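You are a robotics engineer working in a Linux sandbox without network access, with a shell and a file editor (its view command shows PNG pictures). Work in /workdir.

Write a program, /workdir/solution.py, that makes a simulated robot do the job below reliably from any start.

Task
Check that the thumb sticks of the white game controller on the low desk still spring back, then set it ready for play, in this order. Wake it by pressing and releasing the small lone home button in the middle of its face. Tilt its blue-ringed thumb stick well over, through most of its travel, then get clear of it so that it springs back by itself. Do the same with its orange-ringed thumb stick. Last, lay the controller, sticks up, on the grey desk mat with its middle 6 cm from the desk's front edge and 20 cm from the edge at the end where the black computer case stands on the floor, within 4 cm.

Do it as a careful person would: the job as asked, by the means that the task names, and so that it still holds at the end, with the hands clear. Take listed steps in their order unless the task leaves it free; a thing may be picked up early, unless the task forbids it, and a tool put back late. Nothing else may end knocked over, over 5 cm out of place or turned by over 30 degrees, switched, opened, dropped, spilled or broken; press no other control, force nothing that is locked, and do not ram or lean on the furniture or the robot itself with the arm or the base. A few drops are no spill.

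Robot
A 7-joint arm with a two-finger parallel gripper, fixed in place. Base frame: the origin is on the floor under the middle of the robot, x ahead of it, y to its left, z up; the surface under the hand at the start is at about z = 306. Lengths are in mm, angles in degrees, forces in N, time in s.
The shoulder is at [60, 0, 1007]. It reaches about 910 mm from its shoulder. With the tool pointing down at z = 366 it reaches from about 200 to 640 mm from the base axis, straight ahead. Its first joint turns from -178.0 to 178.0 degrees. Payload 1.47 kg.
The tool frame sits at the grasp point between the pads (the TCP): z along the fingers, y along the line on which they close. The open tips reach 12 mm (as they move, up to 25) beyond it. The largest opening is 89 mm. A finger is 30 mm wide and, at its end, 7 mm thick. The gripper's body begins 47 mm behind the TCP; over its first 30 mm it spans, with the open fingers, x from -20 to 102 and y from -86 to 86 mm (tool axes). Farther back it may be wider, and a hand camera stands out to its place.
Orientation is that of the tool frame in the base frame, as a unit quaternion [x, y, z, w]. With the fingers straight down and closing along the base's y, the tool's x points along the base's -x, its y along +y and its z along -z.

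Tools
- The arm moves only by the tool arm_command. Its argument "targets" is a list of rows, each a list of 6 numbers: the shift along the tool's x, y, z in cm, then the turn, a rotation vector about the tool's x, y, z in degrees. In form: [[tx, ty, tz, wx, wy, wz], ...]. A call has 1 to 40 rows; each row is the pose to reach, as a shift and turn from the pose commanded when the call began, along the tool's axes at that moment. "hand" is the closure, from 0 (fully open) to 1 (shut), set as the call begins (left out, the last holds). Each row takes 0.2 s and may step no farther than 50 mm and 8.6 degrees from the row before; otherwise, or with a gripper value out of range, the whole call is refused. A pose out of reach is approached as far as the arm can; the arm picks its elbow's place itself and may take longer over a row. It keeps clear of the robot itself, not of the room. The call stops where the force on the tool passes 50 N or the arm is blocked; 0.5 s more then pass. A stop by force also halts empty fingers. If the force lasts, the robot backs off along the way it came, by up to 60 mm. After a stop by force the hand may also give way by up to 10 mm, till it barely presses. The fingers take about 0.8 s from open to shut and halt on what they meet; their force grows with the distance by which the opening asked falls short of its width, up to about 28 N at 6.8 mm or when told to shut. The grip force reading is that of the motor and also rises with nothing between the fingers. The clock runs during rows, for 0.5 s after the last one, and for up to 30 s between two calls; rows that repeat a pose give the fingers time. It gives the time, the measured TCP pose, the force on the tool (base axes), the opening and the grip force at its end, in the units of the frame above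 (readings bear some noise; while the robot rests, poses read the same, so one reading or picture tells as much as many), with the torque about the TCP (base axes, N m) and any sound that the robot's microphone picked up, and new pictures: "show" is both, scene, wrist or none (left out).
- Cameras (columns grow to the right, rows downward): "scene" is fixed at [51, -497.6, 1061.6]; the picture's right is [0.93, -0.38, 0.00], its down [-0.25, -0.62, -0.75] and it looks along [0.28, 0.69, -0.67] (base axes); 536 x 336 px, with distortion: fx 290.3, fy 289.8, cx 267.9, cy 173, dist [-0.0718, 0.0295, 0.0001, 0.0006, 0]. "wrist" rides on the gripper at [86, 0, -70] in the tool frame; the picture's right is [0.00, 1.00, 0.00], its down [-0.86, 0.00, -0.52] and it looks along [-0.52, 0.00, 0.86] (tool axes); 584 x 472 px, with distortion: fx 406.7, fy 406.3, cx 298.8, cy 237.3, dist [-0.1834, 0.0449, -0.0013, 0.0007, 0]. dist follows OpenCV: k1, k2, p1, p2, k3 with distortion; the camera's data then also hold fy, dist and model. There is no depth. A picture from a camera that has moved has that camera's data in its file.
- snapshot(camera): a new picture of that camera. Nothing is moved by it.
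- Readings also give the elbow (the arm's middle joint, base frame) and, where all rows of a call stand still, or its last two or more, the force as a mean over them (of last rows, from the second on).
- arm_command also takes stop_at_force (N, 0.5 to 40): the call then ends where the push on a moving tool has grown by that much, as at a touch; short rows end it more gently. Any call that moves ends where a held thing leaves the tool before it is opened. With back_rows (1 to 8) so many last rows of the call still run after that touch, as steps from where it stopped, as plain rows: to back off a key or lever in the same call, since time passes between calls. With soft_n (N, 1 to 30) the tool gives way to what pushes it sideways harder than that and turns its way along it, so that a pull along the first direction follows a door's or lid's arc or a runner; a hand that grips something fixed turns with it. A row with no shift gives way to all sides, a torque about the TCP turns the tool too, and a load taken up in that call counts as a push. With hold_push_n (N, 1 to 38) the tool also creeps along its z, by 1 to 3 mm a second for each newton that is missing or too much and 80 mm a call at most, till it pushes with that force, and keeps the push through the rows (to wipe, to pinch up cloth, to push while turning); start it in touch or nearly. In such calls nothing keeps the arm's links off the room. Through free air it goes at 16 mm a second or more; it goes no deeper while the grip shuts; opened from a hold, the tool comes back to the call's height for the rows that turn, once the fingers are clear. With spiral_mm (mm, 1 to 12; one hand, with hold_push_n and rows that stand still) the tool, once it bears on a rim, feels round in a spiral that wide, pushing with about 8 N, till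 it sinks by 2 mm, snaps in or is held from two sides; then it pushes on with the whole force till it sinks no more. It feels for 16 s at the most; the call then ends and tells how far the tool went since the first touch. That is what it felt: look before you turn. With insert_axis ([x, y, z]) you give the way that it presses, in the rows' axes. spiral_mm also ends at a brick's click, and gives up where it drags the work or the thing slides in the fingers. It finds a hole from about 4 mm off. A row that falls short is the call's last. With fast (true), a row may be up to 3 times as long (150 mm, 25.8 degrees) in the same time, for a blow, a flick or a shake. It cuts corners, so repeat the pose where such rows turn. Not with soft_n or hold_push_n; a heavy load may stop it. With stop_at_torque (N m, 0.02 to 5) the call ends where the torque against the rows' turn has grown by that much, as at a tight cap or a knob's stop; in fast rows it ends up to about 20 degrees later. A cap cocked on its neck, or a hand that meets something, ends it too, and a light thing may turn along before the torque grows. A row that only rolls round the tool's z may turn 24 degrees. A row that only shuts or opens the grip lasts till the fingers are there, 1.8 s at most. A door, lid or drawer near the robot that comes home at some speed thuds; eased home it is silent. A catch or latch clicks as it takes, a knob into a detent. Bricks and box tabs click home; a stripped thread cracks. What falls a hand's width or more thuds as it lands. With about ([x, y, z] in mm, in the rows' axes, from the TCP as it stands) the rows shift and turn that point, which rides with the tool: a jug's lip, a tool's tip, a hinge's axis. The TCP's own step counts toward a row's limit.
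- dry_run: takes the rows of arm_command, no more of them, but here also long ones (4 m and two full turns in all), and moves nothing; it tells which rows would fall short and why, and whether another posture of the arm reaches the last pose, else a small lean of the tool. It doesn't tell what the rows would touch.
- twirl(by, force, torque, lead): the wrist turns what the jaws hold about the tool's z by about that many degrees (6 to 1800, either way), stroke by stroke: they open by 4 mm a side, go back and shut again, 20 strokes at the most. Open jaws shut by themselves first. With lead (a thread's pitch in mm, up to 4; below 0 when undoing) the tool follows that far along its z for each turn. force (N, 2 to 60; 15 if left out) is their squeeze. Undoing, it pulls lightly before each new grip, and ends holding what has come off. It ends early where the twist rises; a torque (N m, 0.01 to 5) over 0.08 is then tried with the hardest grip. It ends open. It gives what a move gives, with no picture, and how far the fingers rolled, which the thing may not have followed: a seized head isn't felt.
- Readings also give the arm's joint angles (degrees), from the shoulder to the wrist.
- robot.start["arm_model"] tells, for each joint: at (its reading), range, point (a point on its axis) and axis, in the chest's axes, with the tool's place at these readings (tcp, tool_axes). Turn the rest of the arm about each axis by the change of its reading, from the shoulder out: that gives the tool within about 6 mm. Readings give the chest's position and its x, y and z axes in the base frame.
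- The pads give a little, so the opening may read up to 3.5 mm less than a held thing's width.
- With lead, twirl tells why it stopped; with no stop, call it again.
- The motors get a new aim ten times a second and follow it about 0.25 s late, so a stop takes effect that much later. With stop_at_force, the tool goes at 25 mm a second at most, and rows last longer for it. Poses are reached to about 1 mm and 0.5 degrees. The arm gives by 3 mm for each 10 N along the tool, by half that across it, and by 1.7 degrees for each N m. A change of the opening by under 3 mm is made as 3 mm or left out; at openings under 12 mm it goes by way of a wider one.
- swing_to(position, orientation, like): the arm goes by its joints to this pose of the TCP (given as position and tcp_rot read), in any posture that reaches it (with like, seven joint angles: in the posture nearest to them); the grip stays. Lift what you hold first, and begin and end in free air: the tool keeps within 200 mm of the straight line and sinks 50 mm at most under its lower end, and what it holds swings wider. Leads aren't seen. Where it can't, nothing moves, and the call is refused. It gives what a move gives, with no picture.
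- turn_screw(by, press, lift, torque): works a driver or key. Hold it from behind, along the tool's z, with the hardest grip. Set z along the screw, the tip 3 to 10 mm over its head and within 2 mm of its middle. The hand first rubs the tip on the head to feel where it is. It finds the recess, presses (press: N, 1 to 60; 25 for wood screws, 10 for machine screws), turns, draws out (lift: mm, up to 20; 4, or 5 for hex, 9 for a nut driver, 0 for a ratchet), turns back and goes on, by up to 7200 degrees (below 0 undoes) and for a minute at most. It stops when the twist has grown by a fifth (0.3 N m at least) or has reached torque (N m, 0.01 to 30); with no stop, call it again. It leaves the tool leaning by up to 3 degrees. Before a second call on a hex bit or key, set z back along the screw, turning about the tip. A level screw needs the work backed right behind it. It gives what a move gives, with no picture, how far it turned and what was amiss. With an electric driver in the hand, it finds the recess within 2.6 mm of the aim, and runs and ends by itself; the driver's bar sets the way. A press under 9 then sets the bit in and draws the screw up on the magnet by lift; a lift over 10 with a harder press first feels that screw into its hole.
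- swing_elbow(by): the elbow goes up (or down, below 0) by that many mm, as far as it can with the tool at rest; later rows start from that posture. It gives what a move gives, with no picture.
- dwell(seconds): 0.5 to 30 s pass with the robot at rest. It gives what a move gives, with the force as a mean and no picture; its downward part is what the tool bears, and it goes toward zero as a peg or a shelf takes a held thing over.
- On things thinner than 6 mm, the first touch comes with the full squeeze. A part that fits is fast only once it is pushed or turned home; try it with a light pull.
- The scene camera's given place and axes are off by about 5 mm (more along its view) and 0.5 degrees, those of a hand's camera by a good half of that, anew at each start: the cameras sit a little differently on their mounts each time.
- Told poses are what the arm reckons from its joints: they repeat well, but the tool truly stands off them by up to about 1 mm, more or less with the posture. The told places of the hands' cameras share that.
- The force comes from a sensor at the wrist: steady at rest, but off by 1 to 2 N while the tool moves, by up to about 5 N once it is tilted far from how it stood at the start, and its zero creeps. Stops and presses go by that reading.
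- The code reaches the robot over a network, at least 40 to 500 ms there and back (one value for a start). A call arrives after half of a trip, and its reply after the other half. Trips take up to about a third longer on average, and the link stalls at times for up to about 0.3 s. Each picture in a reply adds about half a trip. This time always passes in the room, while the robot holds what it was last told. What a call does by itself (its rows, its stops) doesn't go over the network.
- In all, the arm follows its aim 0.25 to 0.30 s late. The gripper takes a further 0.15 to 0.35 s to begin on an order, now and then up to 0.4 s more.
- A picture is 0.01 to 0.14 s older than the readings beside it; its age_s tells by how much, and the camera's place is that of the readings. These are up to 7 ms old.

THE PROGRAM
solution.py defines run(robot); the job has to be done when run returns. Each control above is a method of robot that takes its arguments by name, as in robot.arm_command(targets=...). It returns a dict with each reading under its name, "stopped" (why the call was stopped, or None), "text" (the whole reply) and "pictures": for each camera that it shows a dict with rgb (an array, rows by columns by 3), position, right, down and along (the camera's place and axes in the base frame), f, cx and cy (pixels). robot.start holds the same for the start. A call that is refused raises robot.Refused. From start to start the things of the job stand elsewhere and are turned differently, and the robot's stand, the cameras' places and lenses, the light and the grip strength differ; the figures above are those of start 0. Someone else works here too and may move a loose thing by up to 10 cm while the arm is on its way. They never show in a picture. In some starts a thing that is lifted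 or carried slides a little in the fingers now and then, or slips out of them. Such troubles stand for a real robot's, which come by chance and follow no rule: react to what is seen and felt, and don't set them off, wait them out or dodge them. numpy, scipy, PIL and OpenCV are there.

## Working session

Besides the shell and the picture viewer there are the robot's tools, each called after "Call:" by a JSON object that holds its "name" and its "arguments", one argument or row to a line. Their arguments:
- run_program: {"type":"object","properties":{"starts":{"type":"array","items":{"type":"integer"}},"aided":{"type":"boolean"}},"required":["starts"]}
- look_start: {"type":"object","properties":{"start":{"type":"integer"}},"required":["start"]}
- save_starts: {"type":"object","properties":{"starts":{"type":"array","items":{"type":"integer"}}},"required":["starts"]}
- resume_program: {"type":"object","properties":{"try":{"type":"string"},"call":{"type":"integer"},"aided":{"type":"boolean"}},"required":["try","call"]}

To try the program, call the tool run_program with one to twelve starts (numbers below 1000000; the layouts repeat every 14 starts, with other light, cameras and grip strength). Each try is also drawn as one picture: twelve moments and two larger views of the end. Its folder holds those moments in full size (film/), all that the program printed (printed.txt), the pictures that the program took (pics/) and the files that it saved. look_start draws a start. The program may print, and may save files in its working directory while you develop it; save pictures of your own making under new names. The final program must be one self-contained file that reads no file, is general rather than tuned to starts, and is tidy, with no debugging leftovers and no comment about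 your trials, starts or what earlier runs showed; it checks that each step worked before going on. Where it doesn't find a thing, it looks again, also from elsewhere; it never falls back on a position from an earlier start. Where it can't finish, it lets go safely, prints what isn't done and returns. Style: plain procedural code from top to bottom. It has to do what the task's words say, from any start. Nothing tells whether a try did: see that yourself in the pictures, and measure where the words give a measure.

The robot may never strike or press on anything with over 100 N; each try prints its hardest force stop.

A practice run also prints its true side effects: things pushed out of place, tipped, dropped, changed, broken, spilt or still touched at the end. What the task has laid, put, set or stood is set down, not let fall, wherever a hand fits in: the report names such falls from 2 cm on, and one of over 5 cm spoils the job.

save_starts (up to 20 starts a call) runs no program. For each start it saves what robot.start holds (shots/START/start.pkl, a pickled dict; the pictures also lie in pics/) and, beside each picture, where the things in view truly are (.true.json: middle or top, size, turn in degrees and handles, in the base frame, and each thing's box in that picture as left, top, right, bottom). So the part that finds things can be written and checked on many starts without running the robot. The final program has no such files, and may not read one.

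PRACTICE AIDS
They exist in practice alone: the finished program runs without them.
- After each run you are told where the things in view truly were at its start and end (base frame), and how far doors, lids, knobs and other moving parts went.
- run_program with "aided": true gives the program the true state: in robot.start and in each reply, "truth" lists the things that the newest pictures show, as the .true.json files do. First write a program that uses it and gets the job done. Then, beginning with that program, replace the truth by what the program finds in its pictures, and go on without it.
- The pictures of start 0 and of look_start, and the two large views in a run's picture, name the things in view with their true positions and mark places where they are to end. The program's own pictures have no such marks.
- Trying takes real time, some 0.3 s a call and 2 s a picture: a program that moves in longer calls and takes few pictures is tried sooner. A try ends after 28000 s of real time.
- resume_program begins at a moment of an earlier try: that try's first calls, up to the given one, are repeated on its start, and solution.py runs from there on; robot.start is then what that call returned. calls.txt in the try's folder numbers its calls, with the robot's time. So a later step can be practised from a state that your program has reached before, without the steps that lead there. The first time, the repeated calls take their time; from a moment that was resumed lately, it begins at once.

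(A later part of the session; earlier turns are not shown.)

View /workdir/dev/S0.png

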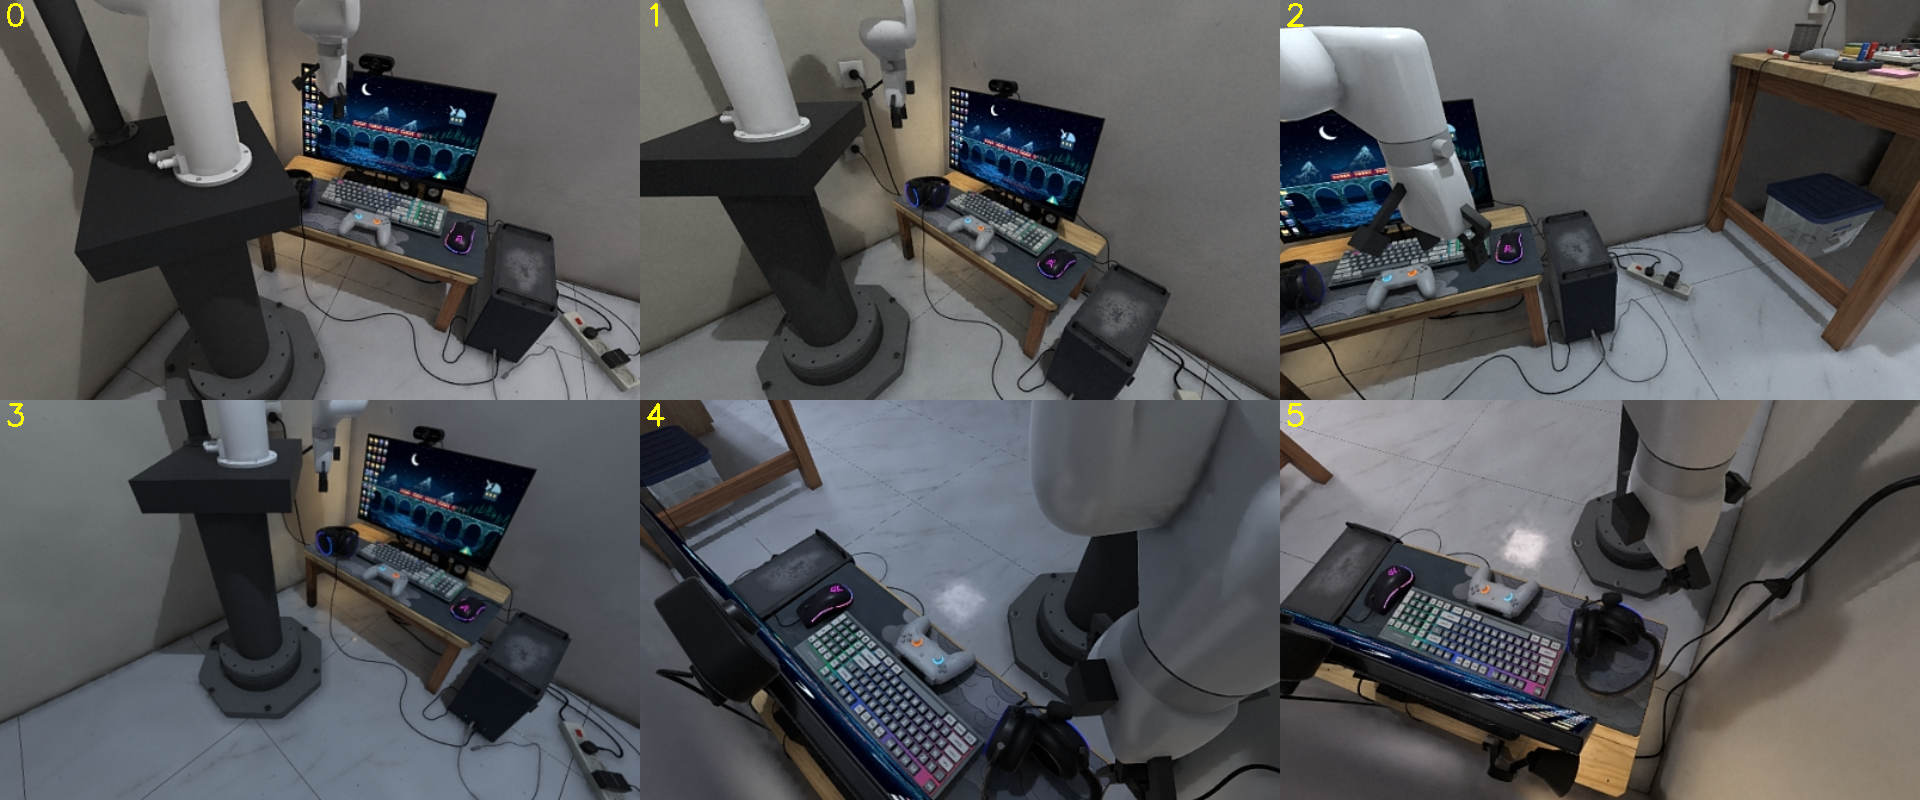

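View /workdir/dev/S1.png

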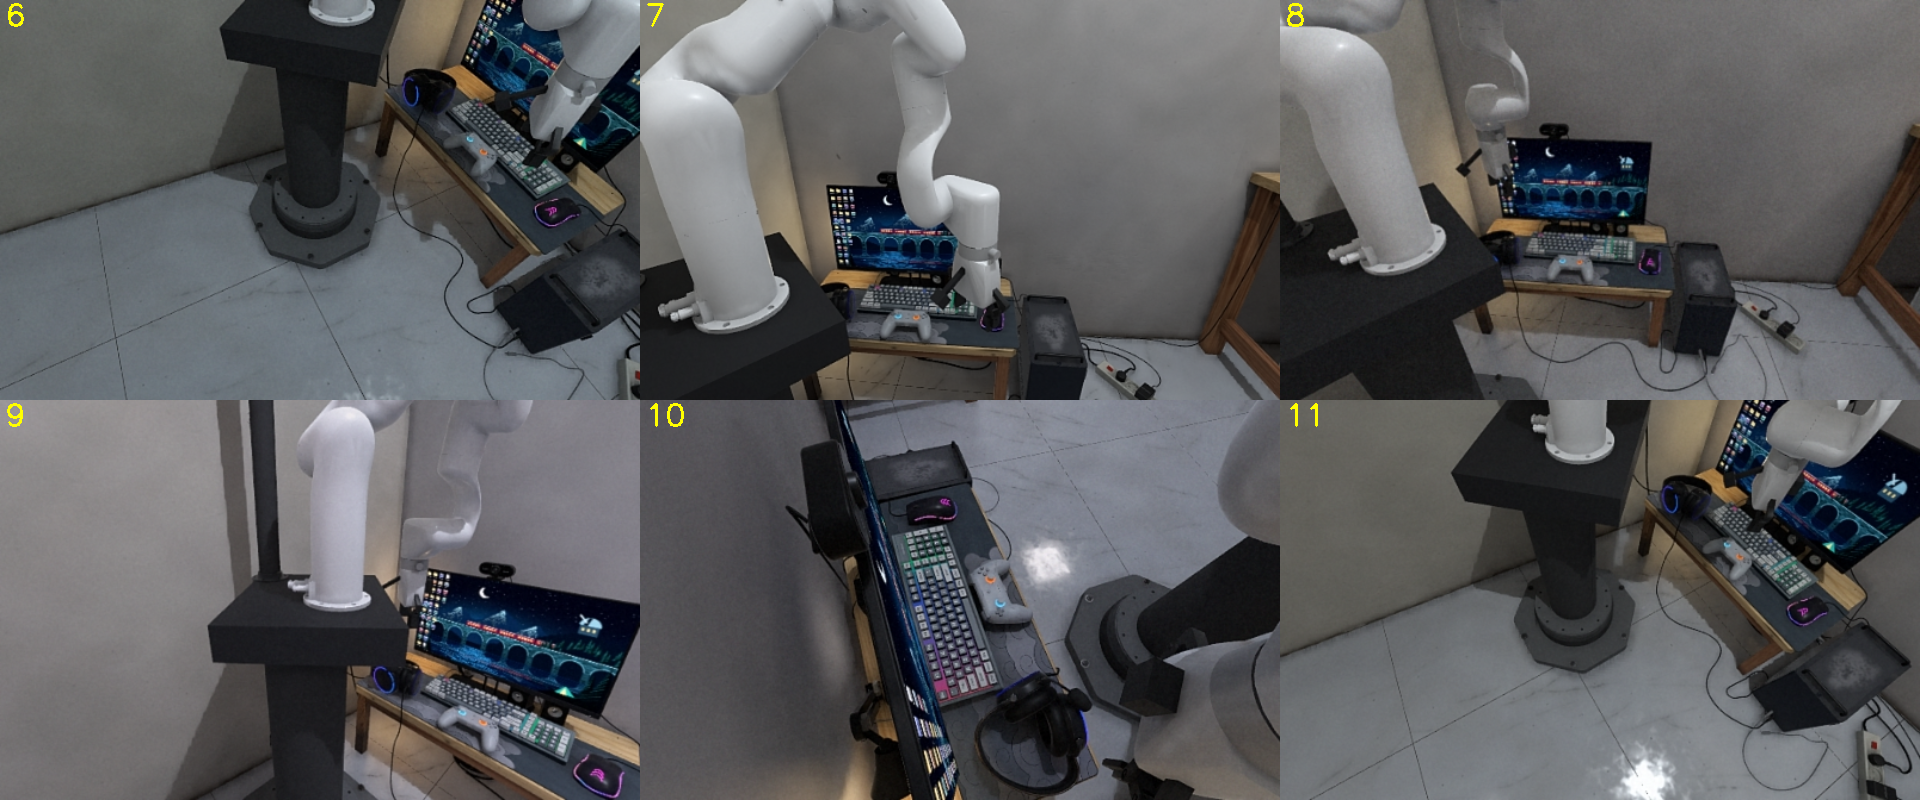

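View /workdir/dev/W0.png

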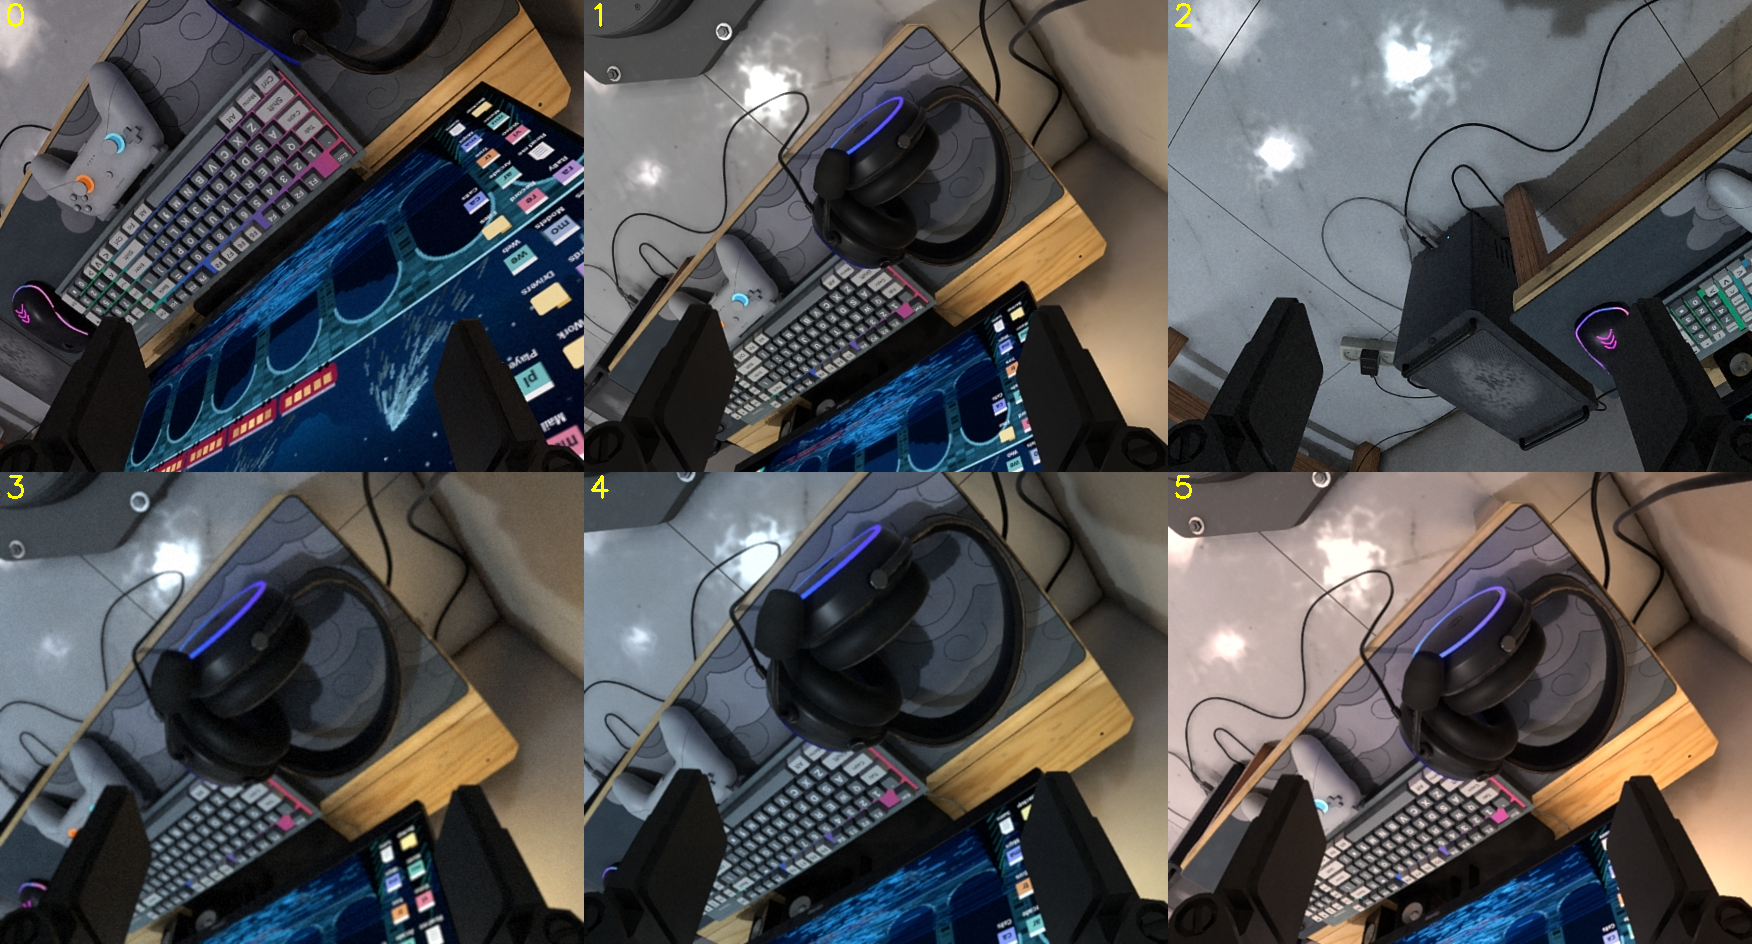

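View /workdir/dev/W1.png

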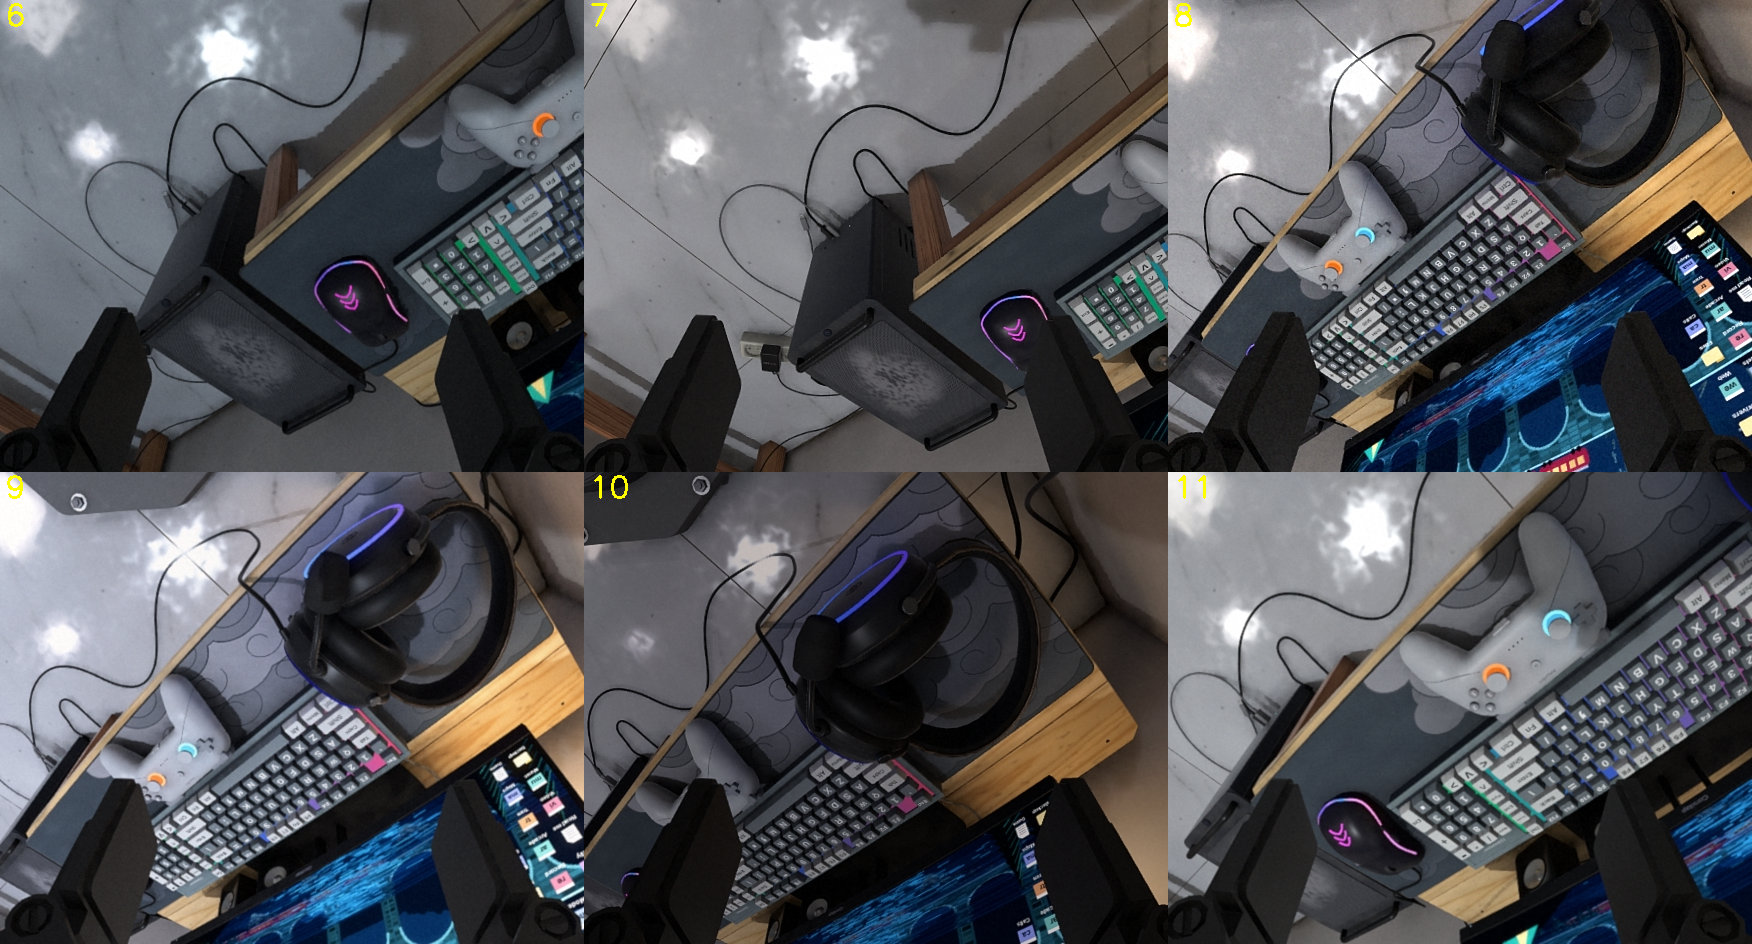

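```bash
cd /workdir; cat > dev/common.py <<'E'
import numpy as np, cv2, pickle
from scipy.spatial.transform import Rotation as Rot
def pose(r): return np.array(r['position'],float), Rot.from_quat(r['tcp_rot']).as_matrix()
def down(yaw, tilt=0):
    R=Rot.from_euler('z',yaw,degrees=True).as_matrix()@np.diag([1.,-1,-1])
    return R@Rot.from_euler('y',tilt,degrees=True).as_matrix()
def rows(r,p,R,step=40,ang=7):
    p0,R0=pose(r)
    d=R0.T@(np.array(p)-p0); w=Rot.from_matrix(R0.T@R).as_rotvec(degrees=True)
    n=int(max(1,np.ceil(np.linalg.norm(d)/step),np.ceil(np.linalg.norm(w)/ang)))
    return [[*(d*k/n/10),*(w*k/n)] for k in range(1,n+1)]
def brief(r): return {k:v for k,v in r.items() if k not in('pictures','text','truth','arm_model')}
E
cat dev/common.py > solution.py; cat >> solution.py <<'E'
def run(robot):
    r=robot.start
    T={t['name']:t for t in r['truth']}
    c=np.array(T['game controller']['centre']); u=np.array([1,-1,0])/2**.5; v=np.array([1,1,0])/2**.5; z=np.array([0,0,1.])
    log=[]
    def go(p,R,**k):
        nonlocal r
        rr=rows(r,p,R)
        print('dry',robot.dry_run(targets=rr)['text'])
        r=robot.arm_command(targets=rr+rr[-1:],show='both',**k)
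        print(r['text']); log.append(r)
    go(c+z*220,down(180))
    go(c+z*200-v*20,down(225,20))
    go(c+z*90+v*30,down(225,25))
    go(c+z*70+v*28,down(225,0),hand=1)
    go(c+z*90+v*10,down(180,0))
    go(c+z*70+v*28,down(135,0))
    go(c+z*90+v*28,down(135,28),hand=0)
    go(c+z*200+u*200,down(225,20))
    go(c+z*100,down(315,0))
    pickle.dump(log,open('log.pkl','wb'))
E
```

```text
(no output)
```

Call:
{"name": "run_program", "arguments": {
  "starts": [11],
  "aided": true
}}

```text
start 11: the program ran to its end; ended at 22 s after 18 calls; force stops 0; side effects: none; picture: runs/002_start11/film.png
truly, at the start (base frame, mm): controller home button middle [499.0, 182.0, 351.0], slid to -0.0 (shut 0.0, open 2.0); blue thumb stick middle [468.0, 194.0, 360.0], turned to -0.0 degrees (shut 0.0, open 22.0); orange thumb stick middle [508.0, 154.0, 360.0], turned to -0.0 degrees (shut 0.0, open 22.0); game controller middle [480.0, 163.0, 330.0], turned -45.0 degrees; desk mat top [594.0, 50.0, 309.0], turned -45.0 degrees; controller one button middle [522.0, 137.0, 351.0], slid to -0.0 (shut 0.0, open 2.0); controller three button middle [523.0, 149.0, 351.0], slid to -0.0 (shut 0.0, open 2.0); controller two button middle [534.0, 138.0, 351.0], slid to -0.0 (shut 0.0, open 2.0); controller four button middle [535.0, 150.0, 351.0], slid to -0.0 (shut 0.0, open 2.0); direction pad middle [461.0, 213.0, 351.0], slid to -0.0 (shut 0.0, open 2.0); next bumper middle [541.0, 167.0, 346.0], slid to -0.0 (shut 0.0, open 1.0); back bumper middle [484.0, 223.0, 346.0], slid to -0.0 (shut 0.0, open 1.0); brake trigger middle [485.0, 230.0, 337.0], slid to -0.0 (shut 0.0, open 4.0); second alt key middle [548.0, 202.0, 332.0], slid to -0.0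 (shut 0.0, open 4.0); function key middle [564.0, 185.0, 332.0], slid to -0.0 (shut 0.0, open 4.0); monitor screen middle [616.0, 319.0, 524.0], turned to -0.0 degrees (shut -4.0, open 15.0)
truly, at the end (base frame, mm): controller home button middle [499.0, 182.0, 351.0], slid to -0.0 (shut 0.0, open 2.0); blue thumb stick middle [468.0, 194.0, 360.0], turned to -0.0 degrees (shut 0.0, open 22.0); orange thumb stick middle [508.0, 154.0, 360.0], turned to -0.0 degrees (shut 0.0, open 22.0); game controller middle [480.0, 163.0, 330.0], turned -45.0 degrees; desk mat top [594.0, 50.0, 309.0], turned -45.0 degrees; decimal key middle [656.0, 90.0, 332.0], slid to -0.0 (shut 0.0, open 4.0); keypad zero key middle [643.0, 103.0, 332.0], slid to -0.0 (shut 0.0, open 4.0); forward arrow key middle [627.0, 120.0, 332.0], slid to -0.0 (shut 0.0, open 4.0); keypad enter key middle [675.0, 83.0, 333.0], slid to -0.0 (shut 0.0, open 4.0); controller two button middle [534.0, 138.0, 351.0], slid to -0.0 (shut 0.0, open 2.0); keypad three key middle [669.0, 103.0, 333.0], slid to -0.0 (shut 0.0, open 4.0); keypad two key middle [656.0, 116.0, 333.0], slid to -0.0 (shut 0.0, open 4.0); down arrow key middle [614.0, 133.0, 332.0], slid to -0.0 (shut 0.0, open 4.0); keypad one key middle [643.0, 130.0, 333.0], slid to -0.0 (shut 0.0, open 4.0); controller one button middle [522.0, 137.0, 351.0], slid to -0.0 (shut 0.0, open 2.0); controller four button middle [535.0, 150.0, 351.0], slid to -0.0 (shut 0.0, open 2.0)
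truly, parts that move: controller home button slides from 0 (shut) to 2 (open) mm: -0 at the start, -0 to -0 on the way, -0 at the end; blue thumb stick turns from 0 (shut) to 22 (open) degrees: -0 at the start, -0 to -0 on the way, -0 at the end; orange thumb stick turns from 0 (shut) to 22 (open) degrees: -0 at the start, -0 to -0 on the way, -0 at the end; controller one button slides from 0 (shut) to 2 (open) mm: -0 at the start, -0 to -0 on the way, -0 at the end; controller three button slides from 0 (shut) to 2 (open) mm: -0 at the start, -0 to -0 on the way, -0 at the end; controller two button slides from 0 (shut) to 2 (open) mm: -0 at the start, -0 to -0 on the way, -0 at the end; controller four button slides from 0 (shut) to 2 (open) mm: -0 at the start, -0 to -0 on the way, -0 at the end; direction pad slides from 0 (shut) to 2 (open) mm: -0 at the start, -0 to -0 on the way, -0 at the end

chest position: [0.0, -0.1, 1007.0]
chest axes: [[1.0, 0.0, 0.0], [0.0, 1.0, 0.0], [0.0, 0.0, 1.0]]
dry every row is in reach
t: 14.8
position: [499.4, 182.7, 399.6]
tcp_rot: [0.382, 0.924, 0.004, 0.001]
wrist_force: [-0.1, 0.2, 0.1]
torque: [-0.03, -0.03, 0.01]
opening: 0.0
finger_force: 22.7
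joint angles: [10.5, 86.0, 6.5, 87.6, -45.5, 8.8, -79.0]
elbow: [349.8, 60.0, 975.9]
joints allow a turn about the tool's z of: [330.0, -110.0]
chest position: [0.0, -0.1, 1007.0]
chest axes: [[1.0, 0.0, 0.0], [0.0, 1.0, 0.0], [0.0, 0.0, 1.0]]
dry every row is in reach
t: 16.9
position: [499.9, 182.9, 420.7]
tcp_rot: [0.372, 0.896, 0.089, -0.226]
wrist_force: [-0.2, 0.7, 0.2]
torque: [-0.11, -0.03, 0.02]
opening: 88.7
finger_force: 0.2
joint angles: [-17.3, 96.4, 34.2, 76.4, -33.7, 38.4, -116.2]
elbow: [342.1, -57.0, 931.1]
joints allow a turn about the tool's z of: [340.0, -70.0]
chest position: [0.0, -0.1, 1007.0]
chest axes: [[1.0, -0.0001, 0.0], [0.0001, 1.0, 0.0], [0.0, 0.0, 1.0]]
dry would fall short: row 12, 13 (row 12: joint 7 at its end (1 is at the shoulder); short by 14.0 mm and 6.0 degrees; another posture of the arm reaches the last pose)
t: 20.4
position: [604.1, 44.4, 514.6]
tcp_rot: [-0.277, 0.944, -0.044, -0.176]
wrist_force: [-0.2, 1.2, -0.2]
torque: [-0.13, -0.01, 0.04]
opening: 88.7
finger_force: 0.1
joint angles: [-25.8, 101.4, 65.0, 61.6, -85.8, 83.5, -175.7]
elbow: [335.1, -81.1, 927.2]
out of reach, approached as far as the arm can: row 12 (row 12: joint 7 at its end (1 is at the shoulder); short by 14.0 mm and 6.0 degrees)
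joints allow a turn about the tool's z of: [350.0, 0.0]
chest position: [0.0, -0.1, 1007.0]
chest axes: [[1.0, -0.0002, 0.0], [0.0002, 1.0, -0.0001], [0.0, 0.0001, 1.0]]
dry would fall short: row 1, 2, 3, 4, 5, 6, 7, 8, 9, 10, 11, 12, 13, 14, 15 (row 1: joint 7 at its end (1 is at the shoulder); short by 12.0 mm and 7.0 degrees; another posture of the arm reaches the last pose)
t: 21.7
position: [603.7, 44.3, 514.5]
tcp_rot: [-0.277, 0.944, -0.045, -0.175]
wrist_force: [-0.1, 0.4, 0.0]
torque: [-0.06, 0.0, 0.02]
opening: 88.7
finger_force: 0.1
joint angles: [-27.1, 103.5, 68.6, 62.0, -89.9, 85.6, -175.2]
elbow: [332.0, -84.0, 920.0]
out of reach, approached as far as the arm can: row 1 (row 1: joint 7 at its end (1 is at the shoulder); short by 12.0 mm and 7.0 degrees)
joints allow a turn about the tool's z of: [350.0, 0.0]
chest position: [0.0, -0.1, 1007.0]
chest axes: [[1.0, 0.0, 0.0], [0.0, 1.0, 0.0], [0.0, 0.0, 1.0]]
```

```bash
cd /workdir; ls -R runs/002_start11; cat runs/002_start11/calls.txt; head -80 runs/002_start11/printed.txt
```

```text
runs/002_start11:
calls.txt
film
film.png
log.pkl
pics
printed.txt
solution.py

runs/002_start11/film:
00_0s.png
01_1s.png
02_4s.png
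03_6s.png
04_9s.png
05_12s.png
06_12s.png
07_15s.png
08_17s.png
09_20s.png
10_22s.png
11_22s.png

runs/002_start11/pics:
000_scene.json
000_scene.png
000_wrist.json
000_wrist.png
002_scene.json
002_scene.png
002_wrist.json
002_wrist.png
004_scene.json
004_scene.png
004_wrist.json
004_wrist.png
006_scene.json
006_scene.png
006_wrist.json
006_wrist.png
008_scene.json
008_scene.png
008_wrist.json
008_wrist.png
010_scene.json
010_scene.png
010_wrist.json
010_wrist.png
012_scene.json
012_scene.png
012_wrist.json
012_wrist.png
014_scene.json
014_scene.png
014_wrist.json
014_wrist.png
016_scene.json
016_scene.png
016_wrist.json
016_wrist.png
018_scene.json
018_scene.png
018_wrist.json
018_wrist.png
1 0.1 s dry_run
2 1.3 s arm_command
3 1.7 s dry_run
4 4.1 s arm_command
5 4.5 s dry_run
6 6.4 s arm_command
7 6.8 s dry_run
8 9.2 s arm_command
9 9.6 s dry_run
10 12.0 s arm_command
11 12.4 s dry_run
12 14.8 s arm_command
13 15.1 s dry_run
14 16.9 s arm_command
15 17.2 s dry_run
16 20.4 s arm_command
17 20.8 s dry_run
18 21.7 s arm_command
dry every row is in reach
t: 1.3
position: [480.0, 163.2, 550.3]
tcp_rot: [-0.001, 1.0, 0.0, 0.0]
wrist_force: [0.0, 0.2, 0.0]
torque: [-0.02, 0.0, 0.0]
opening: 88.7
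finger_force: 0.1
joint angles: [-3.6, 58.9, 17.2, 114.7, -62.9, 16.5, -112.7]
elbow: [337.1, -2.0, 1116.0]
joints allow a turn about the tool's z of: [360.0, -70.0]
chest position: [0.0, -0.1, 1007.0]
chest axes: [[1.0, 0.0, 0.0], [0.0, 1.0, 0.0], [0.0, 0.0, 1.0]]
dry every row is in reach
t: 4.1
position: [466.3, 148.4, 529.7]
tcp_rot: [-0.374, 0.911, -0.065, -0.161]
wrist_force: [-0.1, 0.3, -0.3]
torque: [-0.05, 0.0, 0.01]
opening: 88.7
finger_force: 0.0
joint angles: [-6.5, 68.8, 28.6, 100.9, -55.5, 48.3, -165.4]
elbow: [351.1, -8.1, 1069.9]
joints allow a turn about the tool's z of: [360.0, -10.0]
chest position: [0.0, -0.1, 1007.0]
chest axes: [[1.0, 0.0, 0.0], [0.0, 1.0, 0.0], [0.0, 0.0, 1.0]]
dry every row is in reach
t: 6.4
position: [500.6, 184.0, 420.3]
tcp_rot: [-0.373, 0.902, -0.084, -0.199]
wrist_force: [0.5, 0.2, -0.5]
torque: [-0.04, 0.08, 0.0]
opening: 88.7
finger_force: 0.2
joint angles: [7.0, 95.0, 26.9, 62.7, -50.0, 58.7, -174.6]
elbow: [343.1, 59.0, 934.8]
joints allow a turn about the tool's z of: [360.0, 0.0]
chest position: [0.0, -0.1, 1007.0]
chest axes: [[1.0, 0.0, 0.0], [0.0, 1.0, 0.0], [0.0, 0.0, 1.0]]
dry every row is in reach
t: 9.2
position: [500.2, 182.6, 399.4]
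tcp_rot: [-0.385, 0.923, 0.0, -0.001]
wrist_force: [0.1, 0.2, 0.0]
torque: [-0.04, 0.01, 0.0]
opening: 0.0
finger_force: 22.9
joint angles: [-0.3, 89.0, 17.3, 84.2, -68.8, 18.7, -157.5]
elbow: [354.1, 14.1, 962.1]
joints allow a turn about the tool's z of: [360.0, -20.0]
chest position: [0.0, -0.1, 1007.0]
chest axes: [[1.0, 0.0, 0.0], [0.0, 1.0, 0.0], [0.0, 0.0, 1.0]]
dry every row is in reach
t: 12.0
position: [486.9, 170.6, 420.1]
tcp_rot: [0.001, 1.0, 0.0, 0.0]
wrist_force: [-0.1, 0.1, 0.0]
torque: [-0.01, 0.0, 0.0]
opening: 0.0
finger_force: 23.0
joint angles: [4.7, 82.1, 9.7, 92.8, -61.6, 10.9, -112.6]
elbow: [356.1, 33.0, 996.0]
joints allow a turn about the tool's z of: [360.0, -70.0]
chest position: [0.0, -0.1, 1007.0]
chest axes: [[1.0, 0.0, 0.0], [0.0, 1.0, 0.0], [0.0, 0.0, 1.0]]
dry every row is in reach
t: 14.8
position: [499.4, 182.7, 399.6]
tcp_rot: [0.382, 0.924, 0.004, 0.001]
wrist_force: [-0.1, 0.2, 0.1]
torque: [-0.03, -0.03, 0.01]
opening: 0.0
finger_force: 22.7
joint angles: [10.5, 86.0, 6.5, 87.6, -45.5, 8.8, -79.0]
elbow: [349.8, 60.0, 975.9]
joints allow a turn about the tool's z of: [330.0, -110.0]
chest position: [0.0, -0.1, 1007.0]
chest axes: [[1.0, 0.0, 0.0], [0.0, 1.0, 0.0], [0.0, 0.0, 1.0]]
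dry every row is in reach
t: 16.9
```

View /workdir/runs/002_start11/film.png

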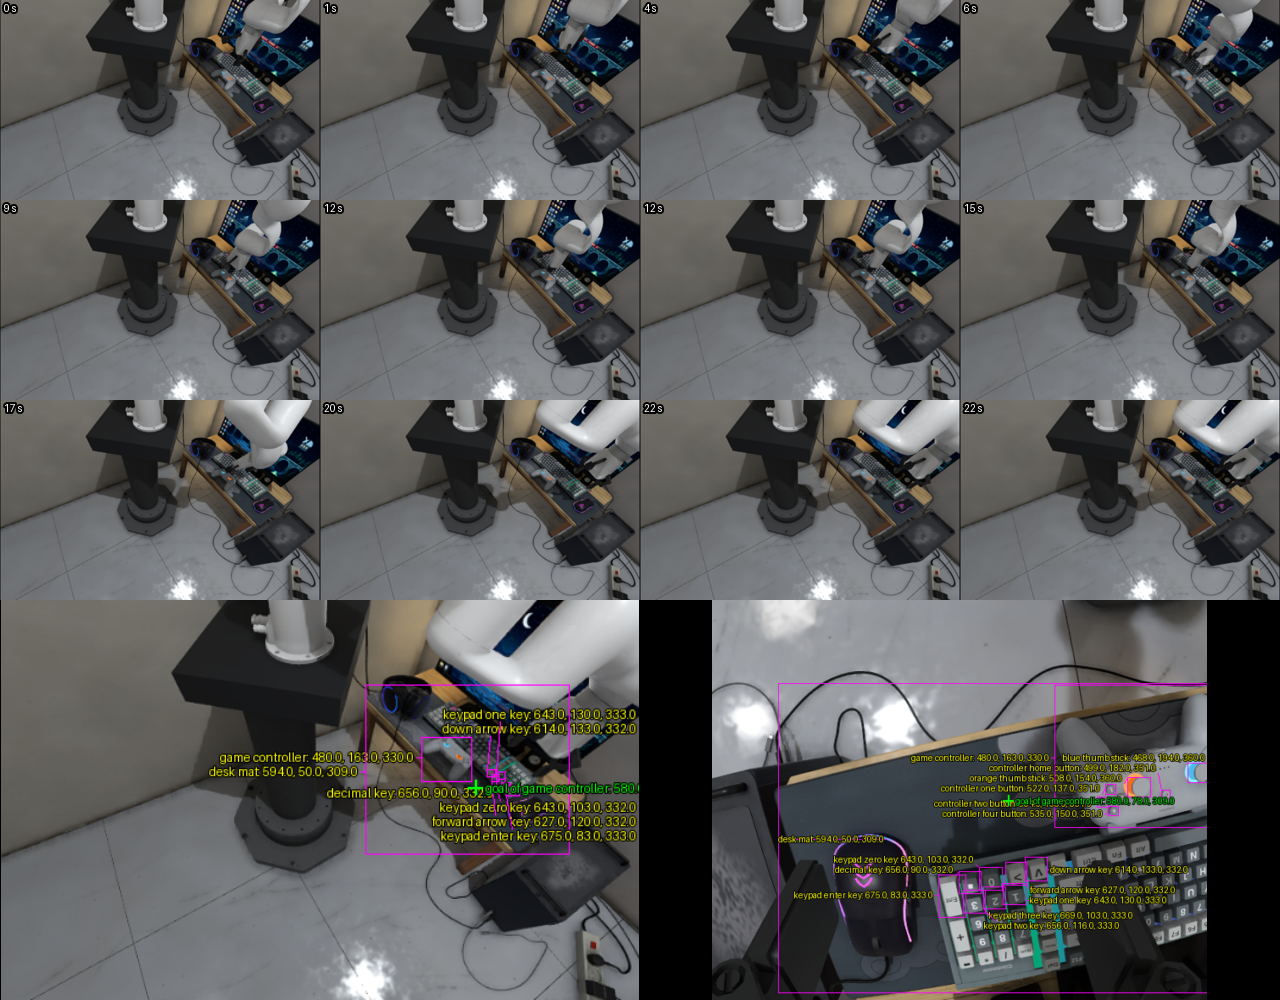

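```bash
cd /workdir; python3 -c "
import cv2,numpy as np
L=[cv2.imread(f'runs/002_start11/pics/{k:03d}_wrist.png') for k in (4,6,8,10,12,14)]
cv2.imwrite('dev/a.png',np.vstack([np.hstack(L[:3]),np.hstack(L[3:])]))
cv2.imwrite('dev/b.png',cv2.resize(L[1],None,fx=2,fy=2,interpolation=cv2.INTER_CUBIC))
"
```

```text
(no output)
```

View /workdir/dev/a.png

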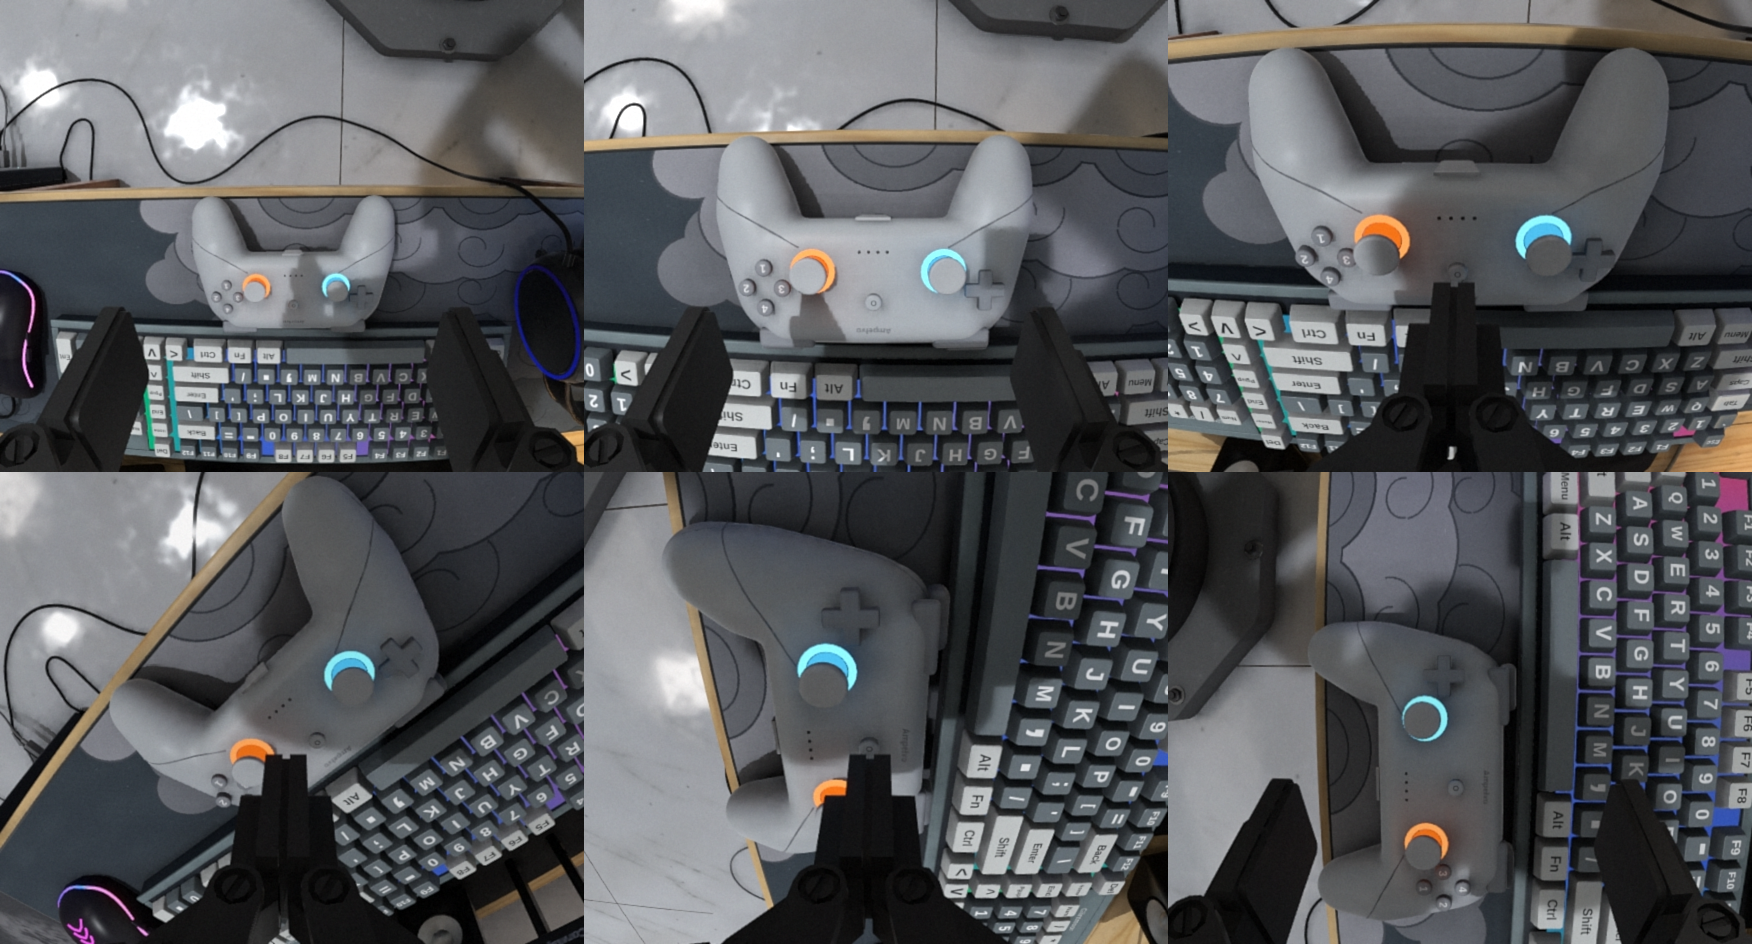

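View /workdir/dev/b.png

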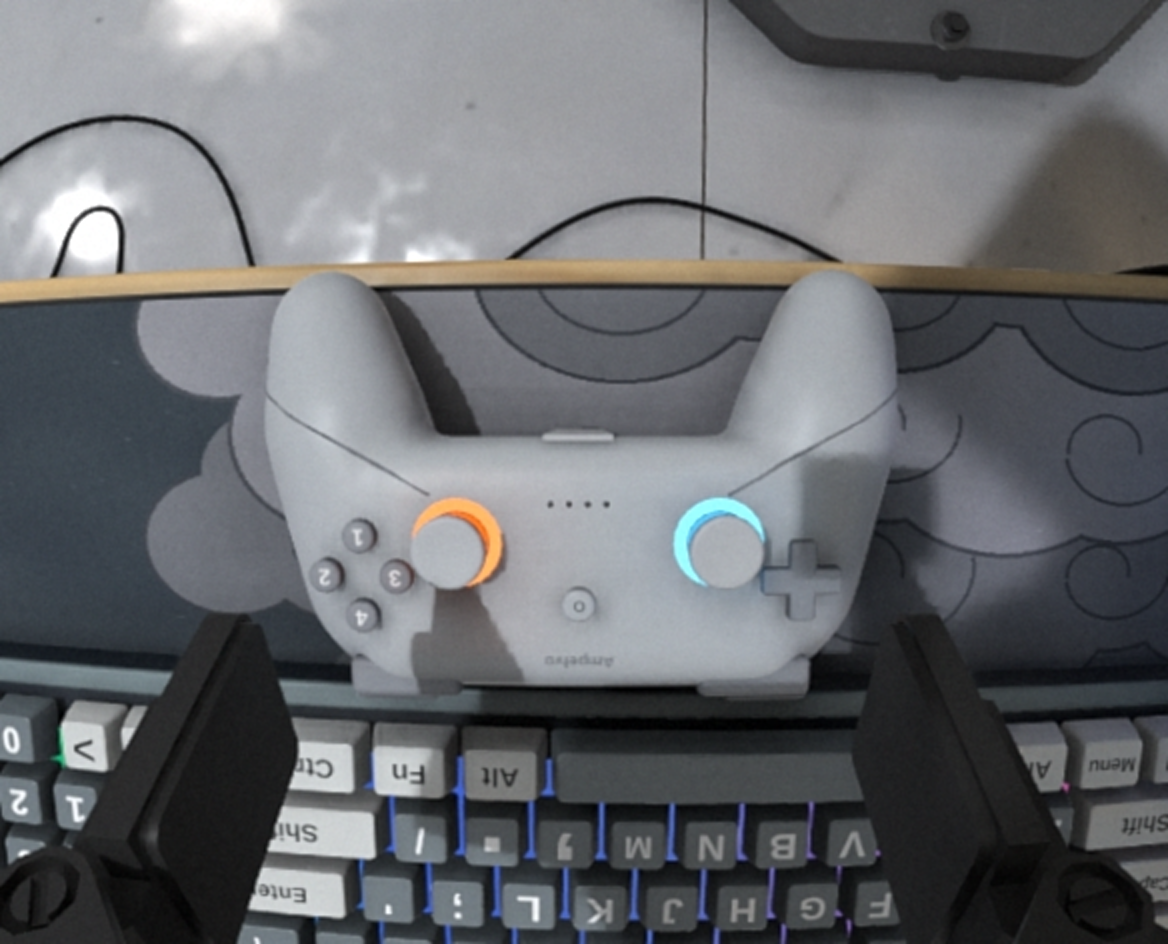

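```bash
cd /workdir; cat > dev/geo.py <<'E'
import numpy as np, cv2, pickle
def K(p): return np.array([[p['f'],0,p['cx']],[0,p['fy'],p['cy']],[0,0,1.]])
def axes(p): return np.array([p['right'],p['down'],p['along']])
def proj(p,X):
    Y=(np.asarray(X,float)-p['position'])@axes(p).T
    x=Y[...,0]/Y[...,2];y=Y[...,1]/Y[...,2];k1,k2,p1,p2,k3=p['dist'];r=x*x+y*y
    g=1+k1*r+k2*r*r+k3*r**3
    return np.stack([p['f']*(x*g+2*p1*x*y+p2*(r+2*x*x))+p['cx'],p['fy']*(y*g+p1*(r+2*y*y)+2*p2*x*y)+p['cy']],-1)
def ray(p,uv):
    q=cv2.undistortPointsIter(np.asarray(uv,float).reshape(-1,1,2),K(p),np.array(p['dist']),None,None,(3,50,1e-9)).reshape(-1,2)
    d=np.c_[q,np.ones(len(q))]@axes(p); return d/np.linalg.norm(d,axis=1,keepdims=True)
def onz(p,uv,z):
    d=ray(p,uv); return p['position']+d*((z-p['position'][2])/d[:,2])[:,None]
def ortho(p,c,u,v,z,ur,vr,s):
    U,V=np.meshgrid(np.arange(ur[0],ur[1],1/s),np.arange(vr[1],vr[0],-1/s))
    X=np.array([c[0],c[1],z])+U[...,None]*u+V[...,None]*v
    m=proj(p,X).astype(np.float32)
    return cv2.remap(p['rgb'],m[...,0],m[...,1],cv2.INTER_CUBIC)
def grid(im,ur,vr,s,step=10):
    im=im.copy()
    for a in range(int(np.ceil(ur[0]/step))*step,ur[1],step):
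        for b in range(int(np.ceil(vr[0]/step))*step,vr[1],step):
            cv2.circle(im,(int((a-ur[0])*s),int((vr[1]-b)*s)),2 if (a%50==0 or b%50==0) else 1,(255,255,0) if a and b else (255,0,0),-1)
    return im
E
python3 - <<'E'
import sys; sys.path.insert(0,'dev')
from geo import *
L=pickle.load(open('runs/002_start11/log.pkl','rb'))
print([k for k in L[0]])
T={}
for r in L:
    for t in r['truth']: T[t['name']]=t
c=np.array([480.3,162.7,0]);u=np.array([1,-1,0])/2**.5; v=np.array([1,1,0])/2**.5
for n,t in T.items():
    q=np.array(t.get('centre',t.get('top')))-c
    print(n,round(q@u,1),round(q@v,1),q[2],t.get('shut_open'),t.get('axis'),[ (round((np.array(h)-c)@u,1),round((np.array(h)-c)@v,1),h[2]) for h in t.get('handles',[])])
ims=[]
for k,z in((2,351),(6,351),(2,325),(6,325)):
    ims.append(grid(ortho(L[k]['pictures']['wrist'],c,u,v,z,(-100,100),(-70,90),4),(-100,100),(-70,90),4))
cv2.imwrite('dev/a.png',np.vstack([np.hstack(ims[:2]),np.hstack(ims[2:])])[...,::-1])
E
```

```text
['stopped', 'text', 't', 'position', 'tcp_rot', 'wrist_force', 'torque', 'opening', 'finger_force', 'joint angles', 'elbow', "joints allow a turn about the tool's z of", 'chest position', 'chest axes', 'truth', 'pictures']
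controller home button -0.4 26.9 351.0 [0.0, 2.0] [0.0, 0.0, -1.0] [(np.float64(-0.4), np.float64(26.9), 354.0)]
blue thumb stick -30.8 13.4 360.0 [0.0, 22.0] [-0.71, 0.71, 0.0] [(np.float64(-30.8), np.float64(13.4), 362.0)]
orange thumb stick 25.7 13.4 360.0 [0.0, 22.0] [-0.71, 0.71, 0.0] [(np.float64(25.7), np.float64(13.4), 362.0)]
game controller -0.4 0.0 330.0 None None []
desk mat 160.1 0.7 309.0 None None []
controller three button 39.9 20.5 351.0 [0.0, 2.0] [0.0, 0.0, -1.0] [(np.float64(39.9), np.float64(20.5), 354.0)]
controller one button 47.7 11.3 351.0 [0.0, 2.0] [0.0, 0.0, -1.0] [(np.float64(47.7), np.float64(11.3), 354.0)]
direction pad -49.2 21.9 351.0 [0.0, 2.0] [0.0, 0.0, -1.0] [(np.float64(-49.2), np.float64(21.9), 354.0)]
controller four button 47.7 29.7 351.0 [0.0, 2.0] [0.0, 0.0, -1.0] [(np.float64(47.7), np.float64(29.7), 354.0)]
controller two button 55.4 20.5 351.0 [0.0, 2.0] [0.0, 0.0, -1.0] [(np.float64(55.4), np.float64(20.5), 354.0)]
monitor screen -14.6 206.5 524.0 [-4.0, 15.0] [-0.71, 0.71, 0.0] [(np.float64(177.8), np.float64(205.1), 708.0)]
next bumper 39.9 46.0 346.0 [0.0, 1.0] [-0.71, -0.71, 0.0] [(np.float64(39.9), np.float64(50.2), 347.0)]
back bumper -40.0 45.3 346.0 [0.0, 1.0] [-0.71, -0.71, 0.0] [(np.float64(-40.7), np.float64(50.2), 347.0)]
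throttle trigger 43.4 50.9 337.0 [0.0, 4.0] [-0.71, -0.71, 0.0] [(np.float64(44.1), np.float64(54.4), 337.0)]
brake trigger -44.3 50.9 337.0 [0.0, 4.0] [-0.71, -0.71, 0.0] [(np.float64(-44.3), np.float64(53.7), 337.0)]
second alt key 20.1 75.7 332.0 [0.0, 4.0] [0.03, 0.03, -1.0] [(np.float64(20.1), np.float64(75.7), 337.0)]
function key 43.4 75.0 332.0 [0.0, 4.0] [0.03, 0.03, -1.0] [(np.float64(43.4), np.float64(75.0), 337.0)]
full stop key 22.9 94.0 333.0 [0.0, 4.0] [0.03, 0.03, -1.0] [(np.float64(22.9), np.float64(94.0), 338.0)]
space key -49.9 76.4 332.0 [0.0, 4.0] [0.03, 0.03, -1.0] [(np.float64(-49.9), np.float64(76.4), 337.0)]
comma key 3.8 94.8 333.0 [0.0, 4.0] [0.03, 0.03, -1.0] [(np.float64(4.5), np.float64(94.0), 338.0)]
letter m key -14.6 94.8 333.0 [0.0, 4.0] [0.03, 0.03, -1.0] [(np.float64(-14.6), np.float64(94.8), 338.0)]
decimal key 175.6 72.8 332.0 [0.0, 4.0] [0.03, 0.03, -1.0] [(np.float64(175.6), np.float64(72.8), 337.0)]
keypad zero key 157.3 72.8 332.0 [0.0, 4.0] [0.03, 0.03, -1.0] [(np.float64(157.3), np.float64(72.8), 337.0)]
forward arrow key 133.9 73.5 332.0 [0.0, 4.0] [0.03, 0.03, -1.0] [(np.float64(133.9), np.float64(73.5), 337.0)]
keypad enter key 194.0 81.3 333.0 [0.0, 4.0] [0.03, 0.03, -1.0] [(np.float64(194.0), np.float64(81.3), 338.0)]
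keypad three key 175.6 91.2 333.0 [0.0, 4.0] [0.03, 0.03, -1.0] [(np.float64(175.6), np.float64(91.2), 338.0)]
keypad two key 157.3 91.2 333.0 [0.0, 4.0] [0.03, 0.03, -1.0] [(np.float64(157.3), np.float64(91.2), 338.0)]
down arrow key 115.5 73.5 332.0 [0.0, 4.0] [0.03, 0.03, -1.0] [(np.float64(115.5), np.float64(73.5), 337.0)]
keypad one key 138.2 91.9 333.0 [0.0, 4.0] [0.03, 0.03, -1.0] [(np.float64(138.9), np.float64(91.2), 338.0)]
back mouse button 235.0 70.0 330.0 [0.0, 1.0] [0.59, -0.81, 0.0] [(np.float64(232.9), np.float64(70.7), 330.0)]
```

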